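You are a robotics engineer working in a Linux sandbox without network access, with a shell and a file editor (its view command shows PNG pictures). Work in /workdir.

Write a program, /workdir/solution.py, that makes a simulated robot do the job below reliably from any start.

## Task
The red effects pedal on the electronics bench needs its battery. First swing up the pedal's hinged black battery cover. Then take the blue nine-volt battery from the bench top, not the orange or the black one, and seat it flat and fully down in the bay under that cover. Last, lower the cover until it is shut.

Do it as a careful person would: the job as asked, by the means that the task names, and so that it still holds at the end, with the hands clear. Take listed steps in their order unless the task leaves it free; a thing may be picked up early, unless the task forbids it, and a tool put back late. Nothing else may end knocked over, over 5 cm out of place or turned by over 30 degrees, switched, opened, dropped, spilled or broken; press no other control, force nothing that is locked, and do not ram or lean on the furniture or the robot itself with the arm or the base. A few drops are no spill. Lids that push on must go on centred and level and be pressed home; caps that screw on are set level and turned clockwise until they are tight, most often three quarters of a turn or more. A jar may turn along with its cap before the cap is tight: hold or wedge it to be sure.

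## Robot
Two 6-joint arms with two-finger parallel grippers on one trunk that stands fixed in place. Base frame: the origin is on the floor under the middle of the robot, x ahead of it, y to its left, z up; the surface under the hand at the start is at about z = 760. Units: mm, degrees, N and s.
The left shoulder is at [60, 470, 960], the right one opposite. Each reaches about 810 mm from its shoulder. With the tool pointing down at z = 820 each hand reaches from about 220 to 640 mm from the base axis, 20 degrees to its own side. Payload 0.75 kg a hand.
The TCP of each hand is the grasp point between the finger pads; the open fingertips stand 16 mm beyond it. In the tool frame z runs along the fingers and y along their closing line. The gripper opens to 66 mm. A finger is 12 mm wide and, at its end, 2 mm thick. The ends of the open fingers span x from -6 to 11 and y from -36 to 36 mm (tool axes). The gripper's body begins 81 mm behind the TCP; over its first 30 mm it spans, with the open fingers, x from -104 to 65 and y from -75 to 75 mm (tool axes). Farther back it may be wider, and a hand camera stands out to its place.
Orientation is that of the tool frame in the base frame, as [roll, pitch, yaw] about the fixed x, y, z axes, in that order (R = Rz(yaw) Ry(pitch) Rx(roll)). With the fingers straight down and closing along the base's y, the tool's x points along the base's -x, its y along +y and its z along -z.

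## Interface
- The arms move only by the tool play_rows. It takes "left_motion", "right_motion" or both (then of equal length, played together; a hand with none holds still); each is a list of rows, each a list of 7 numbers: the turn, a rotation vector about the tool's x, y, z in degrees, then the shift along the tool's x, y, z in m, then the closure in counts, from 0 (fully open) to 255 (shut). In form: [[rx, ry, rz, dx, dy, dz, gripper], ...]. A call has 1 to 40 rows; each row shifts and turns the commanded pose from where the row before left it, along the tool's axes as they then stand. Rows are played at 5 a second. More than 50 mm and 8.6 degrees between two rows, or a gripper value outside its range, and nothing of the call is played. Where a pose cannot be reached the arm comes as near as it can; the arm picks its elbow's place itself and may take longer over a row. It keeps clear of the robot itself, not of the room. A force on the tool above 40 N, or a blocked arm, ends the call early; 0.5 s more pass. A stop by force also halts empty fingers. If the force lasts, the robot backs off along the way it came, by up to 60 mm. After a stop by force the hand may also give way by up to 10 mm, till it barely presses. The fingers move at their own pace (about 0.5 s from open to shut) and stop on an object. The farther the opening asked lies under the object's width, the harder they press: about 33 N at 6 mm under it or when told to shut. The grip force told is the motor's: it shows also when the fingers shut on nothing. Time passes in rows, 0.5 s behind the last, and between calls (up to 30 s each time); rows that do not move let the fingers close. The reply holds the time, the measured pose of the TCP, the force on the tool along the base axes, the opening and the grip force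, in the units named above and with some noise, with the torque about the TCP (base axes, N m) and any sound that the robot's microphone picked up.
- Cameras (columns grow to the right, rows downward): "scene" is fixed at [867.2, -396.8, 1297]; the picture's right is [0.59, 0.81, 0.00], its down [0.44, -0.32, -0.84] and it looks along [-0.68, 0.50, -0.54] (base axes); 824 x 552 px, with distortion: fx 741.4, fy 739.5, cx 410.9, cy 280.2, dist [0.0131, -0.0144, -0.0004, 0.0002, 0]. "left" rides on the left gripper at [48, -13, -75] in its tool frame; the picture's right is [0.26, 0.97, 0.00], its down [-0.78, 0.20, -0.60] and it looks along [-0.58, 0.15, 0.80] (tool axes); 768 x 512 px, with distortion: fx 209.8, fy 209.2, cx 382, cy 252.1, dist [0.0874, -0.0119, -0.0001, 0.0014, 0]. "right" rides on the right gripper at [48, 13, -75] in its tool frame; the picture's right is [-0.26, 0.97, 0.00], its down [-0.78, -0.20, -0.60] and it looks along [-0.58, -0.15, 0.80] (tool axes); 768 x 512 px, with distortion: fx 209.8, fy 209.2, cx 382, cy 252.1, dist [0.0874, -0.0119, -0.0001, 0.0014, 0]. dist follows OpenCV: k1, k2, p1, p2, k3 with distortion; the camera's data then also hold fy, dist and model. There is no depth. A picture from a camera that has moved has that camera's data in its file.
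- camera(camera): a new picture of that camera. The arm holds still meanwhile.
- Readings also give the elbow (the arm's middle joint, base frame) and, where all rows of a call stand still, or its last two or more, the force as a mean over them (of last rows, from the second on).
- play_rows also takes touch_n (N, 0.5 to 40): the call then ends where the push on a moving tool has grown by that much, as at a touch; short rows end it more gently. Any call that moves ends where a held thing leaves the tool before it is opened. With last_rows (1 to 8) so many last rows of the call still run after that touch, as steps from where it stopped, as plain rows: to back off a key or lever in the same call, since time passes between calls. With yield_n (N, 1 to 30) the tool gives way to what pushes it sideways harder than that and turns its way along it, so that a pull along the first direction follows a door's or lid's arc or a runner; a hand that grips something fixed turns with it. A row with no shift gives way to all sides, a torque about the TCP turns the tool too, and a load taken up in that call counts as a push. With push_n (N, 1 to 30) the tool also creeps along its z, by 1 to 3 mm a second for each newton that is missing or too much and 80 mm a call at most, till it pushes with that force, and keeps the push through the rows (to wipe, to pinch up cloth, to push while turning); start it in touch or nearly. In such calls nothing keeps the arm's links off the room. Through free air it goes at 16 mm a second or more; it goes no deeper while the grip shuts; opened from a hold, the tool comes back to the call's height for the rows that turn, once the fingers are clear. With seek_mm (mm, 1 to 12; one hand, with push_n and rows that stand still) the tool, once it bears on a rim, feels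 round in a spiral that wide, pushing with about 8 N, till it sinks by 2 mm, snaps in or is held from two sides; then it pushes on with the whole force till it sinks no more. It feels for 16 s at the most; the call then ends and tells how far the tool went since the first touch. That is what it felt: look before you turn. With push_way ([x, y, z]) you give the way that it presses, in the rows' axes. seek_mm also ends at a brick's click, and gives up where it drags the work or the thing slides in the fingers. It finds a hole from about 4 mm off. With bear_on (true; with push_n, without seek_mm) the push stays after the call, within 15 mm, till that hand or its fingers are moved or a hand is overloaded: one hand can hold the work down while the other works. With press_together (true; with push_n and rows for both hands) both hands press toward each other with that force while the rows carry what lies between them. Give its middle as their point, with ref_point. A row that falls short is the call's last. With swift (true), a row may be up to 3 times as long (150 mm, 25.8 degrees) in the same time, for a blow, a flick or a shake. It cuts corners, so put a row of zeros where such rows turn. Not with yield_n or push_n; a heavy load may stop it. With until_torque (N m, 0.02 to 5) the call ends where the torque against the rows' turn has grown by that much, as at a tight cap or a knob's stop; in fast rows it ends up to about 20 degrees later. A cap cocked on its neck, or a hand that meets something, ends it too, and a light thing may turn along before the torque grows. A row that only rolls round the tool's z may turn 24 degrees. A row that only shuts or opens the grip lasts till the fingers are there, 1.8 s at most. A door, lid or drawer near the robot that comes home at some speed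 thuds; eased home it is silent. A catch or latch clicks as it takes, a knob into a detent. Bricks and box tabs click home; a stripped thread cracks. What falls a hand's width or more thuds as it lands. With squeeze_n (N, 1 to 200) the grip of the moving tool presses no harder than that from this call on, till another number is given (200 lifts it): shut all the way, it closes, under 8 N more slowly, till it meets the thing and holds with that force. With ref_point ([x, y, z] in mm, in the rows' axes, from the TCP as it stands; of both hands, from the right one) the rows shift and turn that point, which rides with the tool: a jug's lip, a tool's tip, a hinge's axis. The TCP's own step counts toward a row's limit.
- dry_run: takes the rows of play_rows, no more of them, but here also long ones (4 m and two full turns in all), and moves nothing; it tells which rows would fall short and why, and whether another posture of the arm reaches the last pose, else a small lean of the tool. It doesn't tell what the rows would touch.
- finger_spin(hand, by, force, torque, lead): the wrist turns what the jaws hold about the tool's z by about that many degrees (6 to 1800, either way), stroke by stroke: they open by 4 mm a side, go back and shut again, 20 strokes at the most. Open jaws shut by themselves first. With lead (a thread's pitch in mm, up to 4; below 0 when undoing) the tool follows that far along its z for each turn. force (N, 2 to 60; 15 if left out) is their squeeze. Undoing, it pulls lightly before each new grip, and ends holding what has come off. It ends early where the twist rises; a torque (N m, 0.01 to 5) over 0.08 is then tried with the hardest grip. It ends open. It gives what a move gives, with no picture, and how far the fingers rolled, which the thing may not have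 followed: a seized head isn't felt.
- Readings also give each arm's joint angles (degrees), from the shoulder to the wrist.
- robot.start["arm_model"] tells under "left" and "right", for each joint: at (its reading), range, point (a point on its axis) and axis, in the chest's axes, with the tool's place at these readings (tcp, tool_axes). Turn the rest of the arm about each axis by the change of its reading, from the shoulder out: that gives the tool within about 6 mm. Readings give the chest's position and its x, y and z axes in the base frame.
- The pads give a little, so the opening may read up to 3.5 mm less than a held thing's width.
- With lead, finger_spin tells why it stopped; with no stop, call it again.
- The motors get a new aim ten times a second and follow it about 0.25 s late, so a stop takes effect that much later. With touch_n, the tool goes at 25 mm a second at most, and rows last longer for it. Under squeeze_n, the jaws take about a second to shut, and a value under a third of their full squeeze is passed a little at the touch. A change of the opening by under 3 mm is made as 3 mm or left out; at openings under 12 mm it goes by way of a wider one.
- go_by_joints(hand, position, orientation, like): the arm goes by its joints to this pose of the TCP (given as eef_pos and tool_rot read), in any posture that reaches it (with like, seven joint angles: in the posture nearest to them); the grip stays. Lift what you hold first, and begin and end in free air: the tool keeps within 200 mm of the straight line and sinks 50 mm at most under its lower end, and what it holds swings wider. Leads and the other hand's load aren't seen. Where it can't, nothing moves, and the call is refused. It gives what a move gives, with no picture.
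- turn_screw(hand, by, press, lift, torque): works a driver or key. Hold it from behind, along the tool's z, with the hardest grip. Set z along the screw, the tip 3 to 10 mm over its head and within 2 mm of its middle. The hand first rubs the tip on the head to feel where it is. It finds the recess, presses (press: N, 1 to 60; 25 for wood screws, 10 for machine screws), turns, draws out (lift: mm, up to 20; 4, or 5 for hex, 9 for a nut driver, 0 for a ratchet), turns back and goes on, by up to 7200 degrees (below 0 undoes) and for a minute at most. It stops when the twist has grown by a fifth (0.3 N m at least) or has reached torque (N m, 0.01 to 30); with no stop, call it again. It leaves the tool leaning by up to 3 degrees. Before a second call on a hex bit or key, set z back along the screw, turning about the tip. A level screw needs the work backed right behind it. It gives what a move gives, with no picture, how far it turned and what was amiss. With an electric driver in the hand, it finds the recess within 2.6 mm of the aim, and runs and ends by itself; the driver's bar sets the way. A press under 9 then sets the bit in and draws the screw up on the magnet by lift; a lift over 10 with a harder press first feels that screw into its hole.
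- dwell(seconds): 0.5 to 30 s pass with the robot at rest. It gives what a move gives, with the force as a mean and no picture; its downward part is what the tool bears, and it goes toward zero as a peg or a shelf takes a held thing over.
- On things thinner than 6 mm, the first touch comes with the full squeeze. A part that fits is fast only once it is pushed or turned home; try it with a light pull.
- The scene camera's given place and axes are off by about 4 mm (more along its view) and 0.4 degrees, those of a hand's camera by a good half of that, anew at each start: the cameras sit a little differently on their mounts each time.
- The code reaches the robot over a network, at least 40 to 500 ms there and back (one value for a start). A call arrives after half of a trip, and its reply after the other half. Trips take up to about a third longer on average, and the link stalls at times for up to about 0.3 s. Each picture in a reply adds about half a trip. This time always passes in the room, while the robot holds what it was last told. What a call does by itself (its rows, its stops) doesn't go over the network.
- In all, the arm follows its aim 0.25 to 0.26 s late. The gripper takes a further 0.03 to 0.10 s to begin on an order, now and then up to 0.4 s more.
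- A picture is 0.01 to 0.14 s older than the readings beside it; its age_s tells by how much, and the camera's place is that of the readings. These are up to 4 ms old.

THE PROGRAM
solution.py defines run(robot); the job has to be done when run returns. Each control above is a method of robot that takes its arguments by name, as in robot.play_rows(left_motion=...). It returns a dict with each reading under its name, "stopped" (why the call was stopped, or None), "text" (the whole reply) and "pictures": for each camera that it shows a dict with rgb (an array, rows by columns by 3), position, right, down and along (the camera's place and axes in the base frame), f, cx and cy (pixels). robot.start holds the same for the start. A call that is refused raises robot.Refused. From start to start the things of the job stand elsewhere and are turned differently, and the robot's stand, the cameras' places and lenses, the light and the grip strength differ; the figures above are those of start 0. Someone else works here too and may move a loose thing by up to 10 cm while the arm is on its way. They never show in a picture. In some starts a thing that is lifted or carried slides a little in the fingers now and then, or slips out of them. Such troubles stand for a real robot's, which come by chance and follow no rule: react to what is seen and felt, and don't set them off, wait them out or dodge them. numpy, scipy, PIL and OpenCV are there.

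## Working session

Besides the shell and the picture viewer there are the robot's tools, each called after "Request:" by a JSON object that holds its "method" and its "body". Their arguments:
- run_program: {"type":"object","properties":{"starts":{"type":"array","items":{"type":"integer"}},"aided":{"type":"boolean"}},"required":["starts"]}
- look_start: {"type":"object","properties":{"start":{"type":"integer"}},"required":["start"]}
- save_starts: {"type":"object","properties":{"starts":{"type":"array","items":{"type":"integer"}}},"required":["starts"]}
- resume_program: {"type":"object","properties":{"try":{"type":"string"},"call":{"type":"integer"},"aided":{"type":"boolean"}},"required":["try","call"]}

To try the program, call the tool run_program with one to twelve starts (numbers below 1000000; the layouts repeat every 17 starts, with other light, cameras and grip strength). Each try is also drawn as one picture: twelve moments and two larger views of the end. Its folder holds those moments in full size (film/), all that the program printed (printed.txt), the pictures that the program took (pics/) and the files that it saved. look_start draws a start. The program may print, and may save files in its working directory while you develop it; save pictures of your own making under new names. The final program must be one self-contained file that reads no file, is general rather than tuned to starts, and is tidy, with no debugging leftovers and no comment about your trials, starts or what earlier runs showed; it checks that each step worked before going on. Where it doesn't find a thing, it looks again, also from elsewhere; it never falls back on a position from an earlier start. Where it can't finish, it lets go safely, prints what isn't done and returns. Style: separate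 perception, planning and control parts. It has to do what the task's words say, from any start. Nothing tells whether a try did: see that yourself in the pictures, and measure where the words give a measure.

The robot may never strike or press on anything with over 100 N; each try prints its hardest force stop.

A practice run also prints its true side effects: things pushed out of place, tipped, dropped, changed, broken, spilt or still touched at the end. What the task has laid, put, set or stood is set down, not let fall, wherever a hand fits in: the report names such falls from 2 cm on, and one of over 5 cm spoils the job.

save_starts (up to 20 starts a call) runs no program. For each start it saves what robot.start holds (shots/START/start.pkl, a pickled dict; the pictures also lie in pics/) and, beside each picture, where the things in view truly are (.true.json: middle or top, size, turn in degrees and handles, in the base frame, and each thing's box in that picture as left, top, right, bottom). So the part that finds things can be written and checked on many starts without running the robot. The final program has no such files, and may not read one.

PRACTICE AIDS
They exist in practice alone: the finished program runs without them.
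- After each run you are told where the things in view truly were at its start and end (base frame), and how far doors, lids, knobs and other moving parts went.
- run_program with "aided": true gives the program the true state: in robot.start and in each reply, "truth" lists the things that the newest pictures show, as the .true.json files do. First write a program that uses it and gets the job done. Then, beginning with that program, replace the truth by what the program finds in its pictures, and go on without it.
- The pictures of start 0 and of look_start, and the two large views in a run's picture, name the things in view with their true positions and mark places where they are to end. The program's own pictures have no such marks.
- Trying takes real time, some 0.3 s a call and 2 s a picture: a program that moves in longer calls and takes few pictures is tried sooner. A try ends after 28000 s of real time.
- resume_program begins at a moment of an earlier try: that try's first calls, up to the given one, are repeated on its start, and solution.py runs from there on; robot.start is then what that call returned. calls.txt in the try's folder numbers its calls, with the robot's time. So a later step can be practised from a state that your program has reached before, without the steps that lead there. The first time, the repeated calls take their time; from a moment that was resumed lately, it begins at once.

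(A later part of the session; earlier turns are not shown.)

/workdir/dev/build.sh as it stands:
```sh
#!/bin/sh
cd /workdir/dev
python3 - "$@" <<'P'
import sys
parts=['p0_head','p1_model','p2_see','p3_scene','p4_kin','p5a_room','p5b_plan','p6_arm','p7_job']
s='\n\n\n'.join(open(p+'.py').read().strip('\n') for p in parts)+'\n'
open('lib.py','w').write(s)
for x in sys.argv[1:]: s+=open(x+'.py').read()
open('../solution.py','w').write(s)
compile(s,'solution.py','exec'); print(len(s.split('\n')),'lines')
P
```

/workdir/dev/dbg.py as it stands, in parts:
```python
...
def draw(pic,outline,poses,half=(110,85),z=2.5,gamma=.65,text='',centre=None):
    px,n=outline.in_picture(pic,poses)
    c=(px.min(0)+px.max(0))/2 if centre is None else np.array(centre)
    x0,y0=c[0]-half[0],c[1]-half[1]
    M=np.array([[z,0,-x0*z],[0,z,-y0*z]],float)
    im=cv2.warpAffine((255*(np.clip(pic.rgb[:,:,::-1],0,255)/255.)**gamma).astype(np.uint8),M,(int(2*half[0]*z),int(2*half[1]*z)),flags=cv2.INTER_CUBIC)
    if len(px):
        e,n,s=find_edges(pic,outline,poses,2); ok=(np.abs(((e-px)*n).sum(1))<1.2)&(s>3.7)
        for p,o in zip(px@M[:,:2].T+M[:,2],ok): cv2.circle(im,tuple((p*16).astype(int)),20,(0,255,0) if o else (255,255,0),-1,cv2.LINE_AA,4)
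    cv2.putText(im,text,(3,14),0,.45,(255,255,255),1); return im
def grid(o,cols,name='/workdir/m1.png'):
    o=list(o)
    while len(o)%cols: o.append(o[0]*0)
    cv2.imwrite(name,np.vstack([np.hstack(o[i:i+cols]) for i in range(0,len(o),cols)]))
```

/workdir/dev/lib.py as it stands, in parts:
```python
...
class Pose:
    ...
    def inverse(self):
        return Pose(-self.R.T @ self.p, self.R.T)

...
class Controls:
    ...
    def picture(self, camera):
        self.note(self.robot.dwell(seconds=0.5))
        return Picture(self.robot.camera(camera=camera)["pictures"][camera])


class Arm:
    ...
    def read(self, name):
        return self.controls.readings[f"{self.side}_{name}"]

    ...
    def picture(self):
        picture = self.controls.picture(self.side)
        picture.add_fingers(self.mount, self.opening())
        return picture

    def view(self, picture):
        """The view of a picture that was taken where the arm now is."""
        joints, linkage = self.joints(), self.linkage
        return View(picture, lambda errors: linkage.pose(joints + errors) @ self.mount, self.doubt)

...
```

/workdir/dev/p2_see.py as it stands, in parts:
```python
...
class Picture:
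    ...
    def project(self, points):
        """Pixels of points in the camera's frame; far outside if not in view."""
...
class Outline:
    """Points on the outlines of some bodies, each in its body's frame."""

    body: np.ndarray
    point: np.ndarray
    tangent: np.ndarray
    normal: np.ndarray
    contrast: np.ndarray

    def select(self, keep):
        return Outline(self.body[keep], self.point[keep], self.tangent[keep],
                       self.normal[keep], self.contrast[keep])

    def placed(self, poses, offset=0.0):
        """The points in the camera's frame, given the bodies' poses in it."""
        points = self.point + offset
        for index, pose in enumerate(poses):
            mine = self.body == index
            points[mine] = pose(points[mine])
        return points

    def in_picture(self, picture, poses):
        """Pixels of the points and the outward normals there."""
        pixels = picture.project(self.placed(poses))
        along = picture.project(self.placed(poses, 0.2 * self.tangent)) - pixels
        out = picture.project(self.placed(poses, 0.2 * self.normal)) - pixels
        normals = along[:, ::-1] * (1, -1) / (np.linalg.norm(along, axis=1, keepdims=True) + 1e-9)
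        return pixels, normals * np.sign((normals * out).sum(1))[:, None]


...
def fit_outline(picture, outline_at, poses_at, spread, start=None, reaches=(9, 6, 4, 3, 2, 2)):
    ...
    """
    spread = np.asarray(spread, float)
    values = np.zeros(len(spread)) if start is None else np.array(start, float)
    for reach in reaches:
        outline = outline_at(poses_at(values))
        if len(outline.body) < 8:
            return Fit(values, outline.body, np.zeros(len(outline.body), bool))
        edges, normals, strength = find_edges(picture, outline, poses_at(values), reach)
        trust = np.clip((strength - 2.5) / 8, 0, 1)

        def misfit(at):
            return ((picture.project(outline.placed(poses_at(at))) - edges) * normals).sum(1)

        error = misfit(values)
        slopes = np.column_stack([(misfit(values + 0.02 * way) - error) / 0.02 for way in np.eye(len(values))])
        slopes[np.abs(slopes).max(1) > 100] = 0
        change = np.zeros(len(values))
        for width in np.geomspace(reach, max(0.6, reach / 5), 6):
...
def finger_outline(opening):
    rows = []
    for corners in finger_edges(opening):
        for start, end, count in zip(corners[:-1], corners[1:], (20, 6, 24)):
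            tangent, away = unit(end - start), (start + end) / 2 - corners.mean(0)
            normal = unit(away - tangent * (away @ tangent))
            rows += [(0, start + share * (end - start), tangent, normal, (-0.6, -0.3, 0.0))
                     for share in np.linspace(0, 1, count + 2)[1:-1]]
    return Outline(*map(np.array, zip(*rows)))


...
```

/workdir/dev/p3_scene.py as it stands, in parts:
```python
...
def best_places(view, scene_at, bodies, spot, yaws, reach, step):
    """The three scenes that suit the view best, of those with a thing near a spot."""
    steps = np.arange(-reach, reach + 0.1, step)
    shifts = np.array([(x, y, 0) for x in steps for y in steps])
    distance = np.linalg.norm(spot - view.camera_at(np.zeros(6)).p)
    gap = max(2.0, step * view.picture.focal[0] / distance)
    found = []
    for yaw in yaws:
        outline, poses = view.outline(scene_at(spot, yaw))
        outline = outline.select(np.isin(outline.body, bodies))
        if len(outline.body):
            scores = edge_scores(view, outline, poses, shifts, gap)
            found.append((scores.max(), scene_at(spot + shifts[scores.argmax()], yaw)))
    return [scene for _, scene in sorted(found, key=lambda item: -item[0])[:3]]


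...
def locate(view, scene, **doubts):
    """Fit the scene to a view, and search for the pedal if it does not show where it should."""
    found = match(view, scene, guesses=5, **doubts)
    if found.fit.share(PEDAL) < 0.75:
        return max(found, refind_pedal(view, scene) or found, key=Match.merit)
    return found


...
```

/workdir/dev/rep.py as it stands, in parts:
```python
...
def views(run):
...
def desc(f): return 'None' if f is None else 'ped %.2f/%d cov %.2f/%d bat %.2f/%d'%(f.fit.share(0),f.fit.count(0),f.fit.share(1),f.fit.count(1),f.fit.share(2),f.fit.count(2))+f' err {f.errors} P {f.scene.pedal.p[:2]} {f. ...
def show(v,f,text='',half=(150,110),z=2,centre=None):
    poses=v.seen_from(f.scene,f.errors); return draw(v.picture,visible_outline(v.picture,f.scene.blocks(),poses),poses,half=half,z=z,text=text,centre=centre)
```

View /workdir/m1.png

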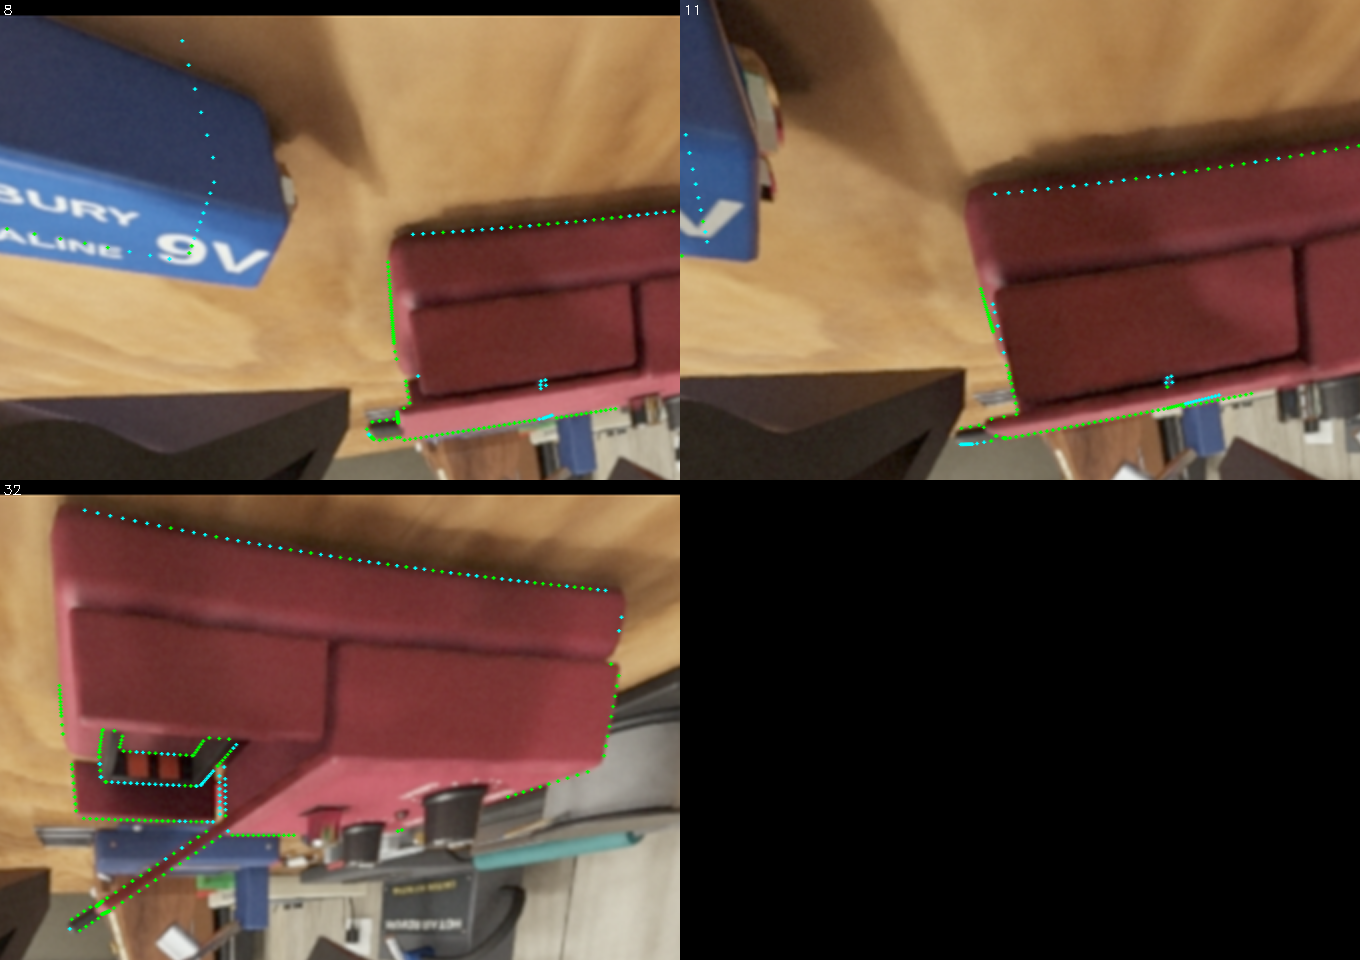

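```bash
cd /workdir/dev; python3 - <<'P'
s=open('p2_see.py').read()
s=s.replace('''    """Points on the outlines of some bodies, each in its body's frame."""
''','''    """Points on the outlines of some bodies, each in its body's frame and good to about grain."""
''').replace('''    contrast: np.ndarray

''','''    contrast: np.ndarray
    grain: float = 0.65

''').replace('''self.normal[keep], self.contrast[keep])''','''self.normal[keep], self.contrast[keep], self.grain)''')
s=s.replace('''        """Pixels of the points and the outward normals there."""
        pixels = picture.project(self.placed(poses))
''','''        """Pixels of the points, and outward normals there that are a pixel or a grain long."""
        points = self.placed(poses)
        pixels = picture.project(points)
''').replace('''        return pixels, normals * np.sign((normals * out).sum(1))[:, None]
''','''        length = np.maximum(1, self.grain * picture.focal[0] / np.linalg.norm(points, axis=1))
        return pixels, normals * (length * np.sign((normals * out).sum(1)))[:, None]
''')
s=s.replace('''        trust = np.clip((strength - 2.5) / 8, 0, 1)
''','''        normals /= (normals * normals).sum(1, keepdims=True) + 1e-9
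        trust = np.clip((strength - 2.5) / 8, 0, 1)
''')
s=s.replace("    return Outline(*map(np.array, zip(*rows)))","    return Outline(*map(np.array, zip(*rows)), grain=0.0)")
open('p2_see.py','w').write(s)
s=open('p3_scene.py').read()
s=s.replace("    gap = max(2.0, step * view.picture.focal[0] / distance)\n","    gap = max(2.0, step * min(view.picture.focal[0] / distance, 1.5))\n")
open('p3_scene.py','w').write(s)
s=open('dbg.py').read()
s=s.replace("ok=(np.abs(((e-px)*n).sum(1))<1.2)","ok=(np.abs(((e-px)*n).sum(1))/(n*n).sum(1)<1.2)")
open('dbg.py','w').write(s)
P
./build.sh; cat > t9.py <<'P'
exec(open('rep.py').read())
ims=[]
for run in ('021','018','020'):
  V=views(run)
  for n in list(V)[:3]+list(V)[-1:]:
    v,S,e=V[n](); f=locate(v,S); T=v.camera_at(f.errors)@v.picture.mount.inverse(); P=f.scene.pedal.inverse()@T; P0=S.pedal.inverse()@v.camera_at(np.zeros(6))@v.picture.mount.inverse()
    print(run,n,desc(f),'shift',P.p-P0.p)
V=views('016_start16')
for n in V:
    v,S,e=V[n](); f=locate(v,S); print(n,e['side'],desc(f)); ims.append(show(v,f,str(n),half=(170,120),z=2))
grid(ims,2)
P
python3 t9.py; cat ../runs/016_start16/trace.txt | cut -c1-150
```

```text
1475 lines
021 4 ped 0.97/127 cov 1.00/92 bat 0.31/19 err [ 1.6 -0.1 -0.5 -0.7 -1.4 -0.5] P [568.  -56.7] -0.3 cover 0.5 sur 1.9 shift [-13.  -18.9   6.5]
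021 8 ped 0.70/93 cov 0.85/57 bat 0.55/24 err [-0.1  0.1  0.4 -0.1 -0.4  0.3] P [568.5 -59.4] -0.5 cover 0.5 sur 1.8 shift [-0.5  5.6 -5. ]
021 11 ped 0.54/71 cov 0.79/71 bat 1.00/24 err [-0.   0.1 -0.  -0.  -0.  -0.2] P [568.2 -59. ] -0.7 cover -0.5 sur 0.5 shift [ 0.1 -0.2 -0.9]
021 32 ped 0.63/142 cov 0.98/60 bat 0.00/0 err [ 0.  0.  0. -0. -0. -0.] P [568.6 -57.8] -1.5 cover 31.1 sur 0.2 shift [-0.3 -0.4 -0.2]
018 4 ped 0.98/129 cov 1.00/92 bat 0.27/17 err [ 1.6 -0.  -0.4 -1.  -1.6  0.1] P [568.2 -57. ] -0.1 cover 0.4 sur 1.9 shift [-13.1 -18.3   6.1]
018 8 ped 0.62/85 cov 0.91/70 bat 1.00/44 err [-0.1  0.   0.3 -0.3 -0.5  0.1] P [568.8 -59.4] -0.5 cover 0.6 sur 1.6 shift [-0.2  4.6 -3. ]
018 12 ped 0.76/101 cov 0.66/63 bat 1.00/24 err [ 0.   0.1 -0.1  0.  -0.  -0.2] P [568.8 -58.9] -1.1 cover 0.1 sur 0.6 shift [ 0.3 -1.3 -0.4]
018 36 ped 0.00/0 cov 0.00/0 bat 0.00/0 err [0. 0. 0. 0. 0. 0.] P [569.7 -58.9] -1.5 cover 0.1 sur 0.0 shift [-0. -0.  0.]
020 4 ped 0.97/127 cov 1.00/92 bat 0.30/18 err [ 1.6 -0.1 -0.5 -0.7 -1.4 -0.5] P [568.  -56.7] -0.4 cover 0.5 sur 1.9 shift [-12.9 -18.9   6.4]
020 8 ped 0.77/103 cov 0.98/64 bat 0.41/12 err [-0.1  0.   0.4 -0.6 -0.7 -0.1] P [569.2 -59.3] -1.1 cover 0.0 sur 2.2 shift [-1.5  5.1 -4.8]
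020 11 ped 0.76/100 cov 0.63/60 bat 1.00/24 err [ 0.  0. -0.  0. -0. -0.] P [568.8 -59. ] -1.2 cover -0.0 sur 0.4 shift [ 0.3 -1.  -0.4]
020 25 ped 0.47/48 cov 0.95/71 bat 1.00/32 err [ 0.1 -0.  -0.  -0.   0.2  0.1] P [569.  -59.7] -0.6 cover -0.2 sur 0.8 shift [ 0.1 -0.9  0.5]
4 right ped 0.97/146 cov 0.99/92 bat 0.00/0 err [-0.  -0.3 -0.1 -0.   1.  -0.2] P [569.3 -51.8] 0.2 cover 0.1 sur 0.7
8 left ped 0.22/32 cov 0.32/29 bat 0.00/0 err [ 1.3  0.2  0.3  1.1 -0.6 -3.2] P [570.  -51.5] 0.8 cover -0.7 sur 1.8
[0] Stance(side='left', tilt=50, heading=0.0) Stance(side='right', tilt=46, heading=85)
[1]  go l 10 at [298.7 270.3 243.9] miss [ 1.3 -0.3 -3.9  0.6  0.5 -0.2] 
[2]  go r 15 at [433.4 -51.8 124.3] miss [ 0.7  0.2  0.7  0.  -0.2 -0. ] 
[4]  LOOK r ped 0.97/146 cov 0.99/92 bat 0.00/0 err [-0.  -0.3 -0.1 -0.   1.  -0.2] P [569.3 -51.8] 0.2 cover 0.1 B [-189.7  160.2    8.5] -123 0
[5]  go r 13 at [ 299.7 -269.7  243.8] miss [ 0.3 -0.3 -3.8 -0.7  0.5  0. ] 
[6]  go l 15 at [435.7 -51.3 121.8] miss [-1.4 -0.8  3.2 -0.6  0.   0. ] 
[8]  LOOK l ped 0.22/32 cov 0.32/29 bat 0.00/0 err [ 1.3  0.2  0.3  1.1 -0.6 -3.2] P [569.3 -51.8] 0.2 cover -0.7 B [-189.7  160.2    8.5] -123 0
```

View /workdir/m1.png

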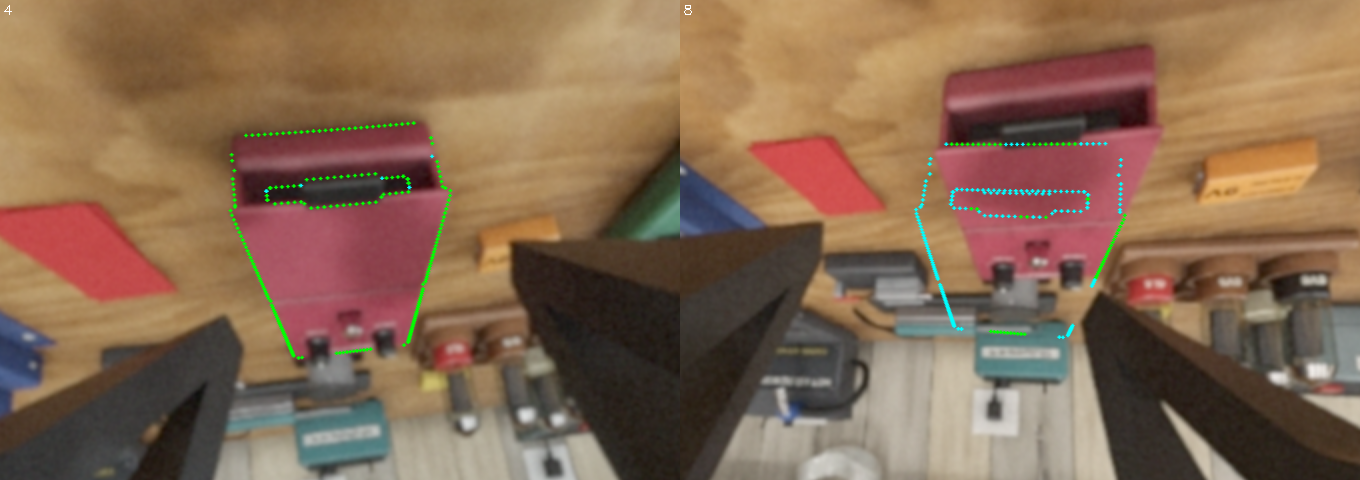

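```bash
cd /workdir/dev; wc -l p*.py x1.py x2.py; cat build.sh; cat p0_head.py p1_model.py
```

```text
   88 p0_head.py
   57 p1_model.py
  253 p2_see.py
  255 p3_scene.py
  106 p4_kin.py
   48 p5a_room.py
  241 p5b_plan.py
  184 p6_arm.py
  236 p7_job.py
   63 x1.py
   45 x2.py
 1576 total
#!/bin/sh
cd /workdir/dev
python3 - "$@" <<'P'
import sys
parts=['p0_head','p1_model','p2_see','p3_scene','p4_kin','p5a_room','p5b_plan','p6_arm','p7_job']
s='\n\n\n'.join(open(p+'.py').read().strip('\n') for p in parts)+'\n'
open('lib.py','w').write(s)
for x in sys.argv[1:]: s+=open(x+'.py').read()
open('../solution.py','w').write(s)
compile(s,'solution.py','exec'); print(len(s.split('\n')),'lines')
P
"""Put the blue nine-volt battery into the red effects pedal.

One hand holds the pedal down while the other frees the cover's catch and
swings the cover up. The battery is taken by its two ends, turned so that its
terminals face the contacts, and set into the bay. Then the cover is lowered
and pressed home. The arms' readings are some millimetres and degrees off, so
every contact is aimed with a picture from the hand that makes it.

Units are mm, degrees and N. The pedal's frame has its origin on the bench
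under the pedal's middle, x from the cover towards the knobs, and z up.
"""

import copy
import itertools
from dataclasses import dataclass, replace
from functools import lru_cache

import cv2
import numpy as np
from scipy.spatial import cKDTree
from scipy.spatial.transform import Rotation


# ---------------------------------------------------------------------------
# Geometry
# ---------------------------------------------------------------------------

UP = np.array([0.0, 0.0, 1.0])


def unit(v):
    v = np.asarray(v, float)
    return v / np.linalg.norm(v, axis=-1, keepdims=True)


def turn(vector):
    """Rotation matrix of a rotation vector in degrees."""
    return cv2.Rodrigues(np.radians(np.asarray(vector, float)))[0]


def turn_of(matrix):
    """Rotation vector in degrees of a rotation matrix."""
    return Rotation.from_matrix(matrix).as_rotvec(degrees=True)


def wrap(angle):
    return (angle + 180.0) % 360.0 - 180.0


class Pose:
    """A rigid placement: position p and rotation matrix R."""

    def __init__(self, p=(0, 0, 0), R=np.eye(3)):
        self.p = np.array(p, float)
        self.R = np.array(R, float)

    @staticmethod
    def flat(x, y, z, yaw):
        return Pose((x, y, z), turn((0, 0, yaw)))

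    def __matmul__(self, other):
        return Pose(self.p + self.R @ other.p, self.R @ other.R)

    def __call__(self, points):
        return np.asarray(points, float) @ self.R.T + self.p

    def inverse(self):
        return Pose(-self.R.T @ self.p, self.R.T)

    def shifted(self, shift):
        return Pose(self.p + shift, self.R)

    def nudged(self, step):
        """Shifted by step[:3] and turned about its own origin by step[3:]."""
        return Pose(self.p + step[:3], turn(step[3:6]) @ self.R)

    def step_to(self, other):
        return np.r_[other.p - self.p, turn_of(other.R @ self.R.T)]

    @property
    def yaw(self):
        return np.degrees(np.arctan2(self.R[1, 0], self.R[0, 0]))

    @property
    def tilt(self):
        return np.degrees(np.arccos(np.clip(self.R[2, 2], -1, 1)))


@dataclass
class Block:
    """A box with rounded edges, in the frame of the thing it belongs to."""

    low: tuple
    high: tuple
    radius: float
    colour: str


BENCH_Z = 760.0
PEDAL_TOP = 44.0
HINGE = np.array([-12.0, 0.0, 43.0])
BAY_FLOOR = np.array([-43.0, 0.0, 18.0])
BAY_SIZE = np.array([32.0, 54.0, 10.0])
BATTERY_SIZE = np.array([45.0, 26.0, 17.0])

PEDAL_BLOCKS = [
    Block((-75.3, -42.5, 0), (75, 42.5, 18), 6.0, "red"),
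    Block((-9, -42.5, 18), (75, 42.5, 44), 2.0, "red"),
    Block((-73, 38.5, 18), (-12, 42.5, 38.5), 1.5, "red"),
    Block((-73, -42.5, 18), (-12, -38.5, 38.5), 1.5, "red"),
    Block((-63, -31, 18), (-59.2, 31, 27.7), 0.4, "black"),
    Block((-27.2, -31, 18), (-23.4, 31, 27.7), 0.4, "black"),
    Block((-63, 27.2, 18), (-23.4, 31, 27.7), 0.4, "black"),
    Block((-63, -31, 18), (-23.4, -27.2, 27.7), 0.4, "black"),
    Block((7, -7, 44), (21, 7, 56), 0.0, "control"),
    Block((37, -31, 44), (55, -13, 62), 0.0, "control"),
    Block((37, 13, 44), (55, 31, 62), 0.0, "control"),
]
COVER_BLOCKS = [
    Block((-68, -42.5, -2.5), (0, 42.5, 0.3), 0.6, "red"),
    Block((-78, -14.8, -3.3), (-67, 14.8, 0.7), 1.0, "black"),
]
BATTERY_BLOCKS = [Block(-BATTERY_SIZE / 2, BATTERY_SIZE / 2, 1.5, "blue")]


def cover_pose(angle):
    """The cover's frame, which lies on the hinge, in the pedal's frame."""
    return Pose(HINGE, turn((0, angle, 0)))


# The edges that bound a finger as the hand's camera sees it, in the tool's
# frame, with y counted from the finger's pad.
FINGER_EDGE = np.array([[17.5, 13.9, -20], [9.6, 0.05, 16.4], [0, -0.45, 15.3], [-18.7, 4.4, -40]])

# A finger's cross-section at three places along the tool's z (z, from x, to x,
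# thickness), and the rest of the hand: rail, wrist and the parts on either side.
FINGER_SECTIONS = np.array([[-80, -22, 28, 25], [-40, -19, 22, 21], [16, 0, 10, 2]], float)
HAND_BOXES = [((-22, -75, -115), (28, 75, -81)), ((-30, -35, -230), (30, 35, -115)),
              ((31, -28, -100), (65, 28, -70)), ((-104, -24, -140), (-40, 24, -85))]


def finger_edges(opening):
    return [(FINGER_EDGE + (0, opening / 2, 0)) * (1, sign, 1) for sign in (-1, 1)]
```

```bash
cd /workdir/dev; cat p2_see.py
```

```text
# ---------------------------------------------------------------------------
# Perception
# ---------------------------------------------------------------------------

class Picture:
    """A picture with its lens; pose is the camera's place as it was told."""

    def __init__(self, data):
        axes = np.column_stack([data["right"], data["down"], data["along"]])
        self.pose = Pose(data["position"], Rotation.from_matrix(axes).as_matrix())
        self.focal = np.array([data["f"], data.get("fy", data["f"])], float)
        self.centre = np.array([data["cx"], data["cy"]], float)
        self.dist = np.array(data.get("dist", np.zeros(5)), float)
        self.rgb = cv2.GaussianBlur(np.asarray(data["rgb"], np.float32), (0, 0), 0.7)
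        self.size = np.array(self.rgb.shape[1::-1])
        self.screens, self.mount, self.opening = [], None, 0.0

    def add_fingers(self, mount, opening):
        """Note where the fingers of the camera's own hand block its view."""
        self.mount, self.opening = mount, opening
        for corners in map(mount.inverse(), finger_edges(opening)):
            sides = unit(np.cross(corners[:-1], corners[1:]))
            self.screens.append(sides * np.sign(sides @ corners.mean(0))[:, None])

    def screened(self, points):
        hidden = np.zeros(len(points), bool)
        for sides in self.screens:
            hidden |= (unit(points) @ sides.T > -0.015).all(1)
        if self.opening > 22:
            hidden &= np.abs(self.mount(points)[:, 1]) > self.opening / 2 + 2
        return hidden

    def project(self, points):
        """Pixels of points in the camera's frame; far outside if not in view."""
        depth = points[..., 2]
        x, y = np.moveaxis(points[..., :2] / np.maximum(depth, 1e-3)[..., None], -1, 0)
        r2 = x * x + y * y
        behind = (depth < 5) | (r2 > 4.5)
        r2 = np.minimum(r2, 4.5)
        k1, k2, p1, p2, k3 = self.dist
        gain = 1 + r2 * (k1 + r2 * (k2 + r2 * k3))
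        bent = np.stack([x * gain + 2 * p1 * x * y + p2 * (r2 + 2 * x * x),
                         y * gain + p1 * (r2 + 2 * y * y) + 2 * p2 * x * y], -1)
        return np.where(behind[..., None], -1e3, bent * self.focal + self.centre)

    def rays(self, pixels):
        """Directions of pixels in the camera's frame."""
        lens = np.array([[self.focal[0], 0, self.centre[0]], [0, self.focal[1], self.centre[1]], [0, 0, 1]])
        flat = cv2.undistortPointsIter(np.asarray(pixels, float).reshape(-1, 1, 2), lens, self.dist,
                                       None, None, (cv2.TERM_CRITERIA_COUNT, 30, 0)).reshape(-1, 2)
        return unit(np.c_[flat, np.ones(len(flat))])

    def inside(self, pixels, margin=3):
        return ((pixels > margin) & (pixels < self.size - 1 - margin)).all(-1)

    def sample(self, pixels):
        grid = pixels.reshape(-1, pixels.shape[-2], 2).astype(np.float32)
        colours = cv2.remap(self.rgb, grid[..., 0], grid[..., 1], cv2.INTER_LINEAR,
                            borderMode=cv2.BORDER_REPLICATE)
        return colours.reshape(pixels.shape[:-1] + (3,))


# For the colour in front and the colour behind an outline: the mix of red,
# green and blue that falls on crossing that outline outwards.
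CONTRAST = {
    ("red", "bench"): (0.5, -1.0, 0.5),
    ("red", "black"): (0.8, -0.6, 0.0),
    ("black", "red"): (-0.8, 0.6, 0.0),
    ("black", "bench"): (-0.6, -0.1, 0.3),
    ("blue", "bench"): (-0.5, 0.0, 0.5),
    ("blue", "red"): (-0.5, 0.0, 0.5),
    ("blue", "black"): (-0.5, 0.0, 0.5),
    ("red", "blue"): (0.5, 0.0, -0.5),
    ("black", "blue"): (0.5, 0.0, -0.5),
}


@dataclass
class Outline:
    """Points on the outlines of some bodies, each in its body's frame and good to about grain."""

    body: np.ndarray
    point: np.ndarray
    tangent: np.ndarray
    normal: np.ndarray
    contrast: np.ndarray
    grain: float = 0.65

    def select(self, keep):
        return Outline(self.body[keep], self.point[keep], self.tangent[keep],
                       self.normal[keep], self.contrast[keep], self.grain)

    def placed(self, poses, offset=0.0):
        """The points in the camera's frame, given the bodies' poses in it."""
        points = self.point + offset
        for index, pose in enumerate(poses):
            mine = self.body == index
            points[mine] = pose(points[mine])
        return points

    def in_picture(self, picture, poses):
        """Pixels of the points, and outward normals there that are a pixel or a grain long."""
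        points = self.placed(poses)
        pixels = picture.project(points)
        along = picture.project(self.placed(poses, 0.2 * self.tangent)) - pixels
        out = picture.project(self.placed(poses, 0.2 * self.normal)) - pixels
        normals = along[:, ::-1] * (1, -1) / (np.linalg.norm(along, axis=1, keepdims=True) + 1e-9)
        length = np.maximum(1, self.grain * picture.focal[0] / np.linalg.norm(points, axis=1))
        return pixels, normals * (length * np.sign((normals * out).sum(1)))[:, None]


def block_outline(block, eye, spacing):
    """Points, tangents and normals along a block's outline as seen from eye."""
    low, high = np.add(block.low, block.radius), np.subtract(block.high, block.radius)
    found = []
    for axis in range(3):
        a, b = (axis + 1) % 3, (axis + 2) % 3
        for signs in itertools.product((-1, 1), repeat=2):
            corner = np.where(np.array(signs) > 0, high[[a, b]], low[[a, b]])
            towards = (eye[[a, b]] - corner) * signs
            if towards[0] * towards[1] >= 0:
                continue
            normal = np.zeros(3)
            normal[[a, b]] = unit(np.abs(towards[::-1])) * signs
            count = max(1, round((high[axis] - low[axis]) / spacing))
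            points = np.zeros((count, 3))
            points[:, [a, b]] = corner
            points[:, axis] = low[axis] + (np.arange(count) + 0.5) / count * (high[axis] - low[axis])
            found += [(p + block.radius * normal, np.eye(3)[axis], normal) for p in points]
    return found


def first_hits(bodies, poses, rays):
    """For rays from the camera: the distance to the first block hit, and its colour."""
    nearest = np.full(len(rays), np.inf)
    colour = np.full(len(rays), "bench", object)
    for blocks, pose in zip(bodies, poses):
        eye, ways = pose.inverse().p, rays @ pose.R + 1e-12
        for block in blocks:
            trim = 0.3 * block.radius
            ends = (np.array([np.add(block.low, trim), np.subtract(block.high, trim)])[:, None] - eye) / ways
            enter, leave = ends.min(0).max(1), ends.max(0).min(1)
            hit = (enter < leave) & (enter > 0) & (enter < nearest)
            nearest[hit], colour[hit] = enter[hit], block.colour
    return nearest, colour


def visible_outline(picture, bodies, poses, spacing=2.5):
    """The outlines of the bodies that should show as a change of colour."""
    rows = [(index, *sample, block.colour)
            for index, (blocks, pose) in enumerate(zip(bodies, poses)) for block in blocks
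            for sample in block_outline(block, pose.inverse().p, spacing)]
    body, point, tangent, normal, colour = map(np.array, zip(*rows))
    outline = Outline(body, point, tangent, normal, np.zeros((len(body), 3)))
    points = outline.placed(poses)
    distance = np.linalg.norm(points, axis=1)
    pixel = (distance / picture.focal[0])[:, None]
    margin = np.maximum(1.2 * pixel, 1.0)
    _, before = first_hits(bodies, poses, unit(outline.placed(poses, -1.5 * margin * normal)))
    reach, behind = first_hits(bodies, poses, unit(outline.placed(poses, margin * normal)))
    _, beyond = first_hits(bodies, poses, unit(outline.placed(poses, 2 * margin * normal)))
    clear, _ = first_hits(bodies, poses, unit(points))
    pixels = picture.project(points)
    keep = picture.inside(pixels) & (before == colour) & (behind == beyond) & (clear > distance - 2.5)
    keep &= (reach > distance - 6 * margin[:, 0]) & ~picture.screened(points)
    for index in np.flatnonzero(keep):
        outline.contrast[index] = CONTRAST.get((colour[index], behind[index]), 0)
    return outline.select(keep & outline.contrast.any(1))


def find_edges(picture, outline, poses, reach):
    """Search across the outline; returns edge pixels, normals and edge strengths."""
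    pixels, normals = outline.in_picture(picture, poses)
    steps = np.arange(-reach - 1.5, reach + 1.6, 0.5)
    lines = pixels[:, None] + steps[:, None] * normals[:, None]
    aside = normals[:, None, ::-1] * (1, -1)
    colours = sum(picture.sample(lines + k * aside) for k in (-1, 0, 1)) / 3
    profile = (colours * outline.contrast[:, None]).sum(-1)
    fall, steps = profile[:, :-4] - profile[:, 4:], steps[2:-2]
    peaks = (fall[:, 1:-1] >= fall[:, :-2]) & (fall[:, 1:-1] > fall[:, 2:])
    merit = np.sqrt(np.maximum(fall[:, 1:-1], 0)) * peaks * np.exp(-0.5 * (steps[1:-1] / reach) ** 2)
    best, rows = merit.argmax(1) + 1, np.arange(len(pixels))
    left, top, right = fall[rows, best - 1], fall[rows, best], fall[rows, best + 1]
    offset = steps[best] + 0.25 * np.clip((right - left) / np.maximum(2 * top - left - right, 1e-6), -1, 1)
    return pixels + offset[:, None] * normals, normals, np.where(merit.max(1) > 0, top, 0)


@dataclass
class Fit:
    """Fitted values, and for each outline point its body and whether it lies on an edge."""

    values: np.ndarray
    body: np.ndarray
    agrees: np.ndarray

    def count(self, *bodies):
        return int(self.agrees[np.isin(self.body, bodies)].sum())

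    def share(self, *bodies):
        return self.count(*bodies) / max(np.isin(self.body, bodies).sum(), 1)


def fit_outline(picture, outline_at, poses_at, spread, start=None, reaches=(9, 6, 4, 3, 2, 2)):
    """Find the values for which the outline lies on the picture's edges.

    poses_at(values) gives the bodies' poses in the camera's frame and
    outline_at(poses) their outline. The values are expected within about
    spread of zero.
    """
    spread = np.asarray(spread, float)
    values = np.zeros(len(spread)) if start is None else np.array(start, float)
    for reach in reaches:
        outline = outline_at(poses_at(values))
        if len(outline.body) < 8:
            return Fit(values, outline.body, np.zeros(len(outline.body), bool))
        edges, normals, strength = find_edges(picture, outline, poses_at(values), reach)
        normals /= (normals * normals).sum(1, keepdims=True) + 1e-9
        trust = np.clip((strength - 2.5) / 8, 0, 1)

        def misfit(at):
            return ((picture.project(outline.placed(poses_at(at))) - edges) * normals).sum(1)

        error = misfit(values)
        slopes = np.column_stack([(misfit(values + 0.02 * way) - error) / 0.02 for way in np.eye(len(values))])
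        slopes[np.abs(slopes).max(1) > 100] = 0
        change = np.zeros(len(values))
        for width in np.geomspace(reach, max(0.6, reach / 5), 6):
            weight = trust / (1 + ((error + slopes @ change) / width) ** 2) ** 2 / 2.0
            information = slopes.T @ (weight[:, None] * slopes) + np.diag(spread ** -2)
            change = -np.linalg.solve(information, slopes.T @ (weight * error) + values / spread ** 2)
        values = values + change
    return Fit(values, outline.body, (np.abs(misfit(values)) < 1.2) & (trust > 0.15))


def finger_outline(opening):
    rows = []
    for corners in finger_edges(opening):
        for start, end, count in zip(corners[:-1], corners[1:], (20, 6, 24)):
            tangent, away = unit(end - start), (start + end) / 2 - corners.mean(0)
            normal = unit(away - tangent * (away @ tangent))
            rows += [(0, start + share * (end - start), tangent, normal, (-0.6, -0.3, 0.0))
                     for share in np.linspace(0, 1, count + 2)[1:-1]]
    return Outline(*map(np.array, zip(*rows)), grain=0.0)


def find_mount(picture, told, opening):
    """The camera's true pose on the hand, from where it sees the fingers."""
    outline = finger_outline(opening)
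    fit = fit_outline(picture, lambda poses: outline, lambda values: [told.nudged(values).inverse()],
                      (3, 3, 3, 0.3, 0.3, 0.3), reaches=(22, 14, 9, 6, 4, 3, 2))
    return told.nudged(fit.values), fit.share(0)
```

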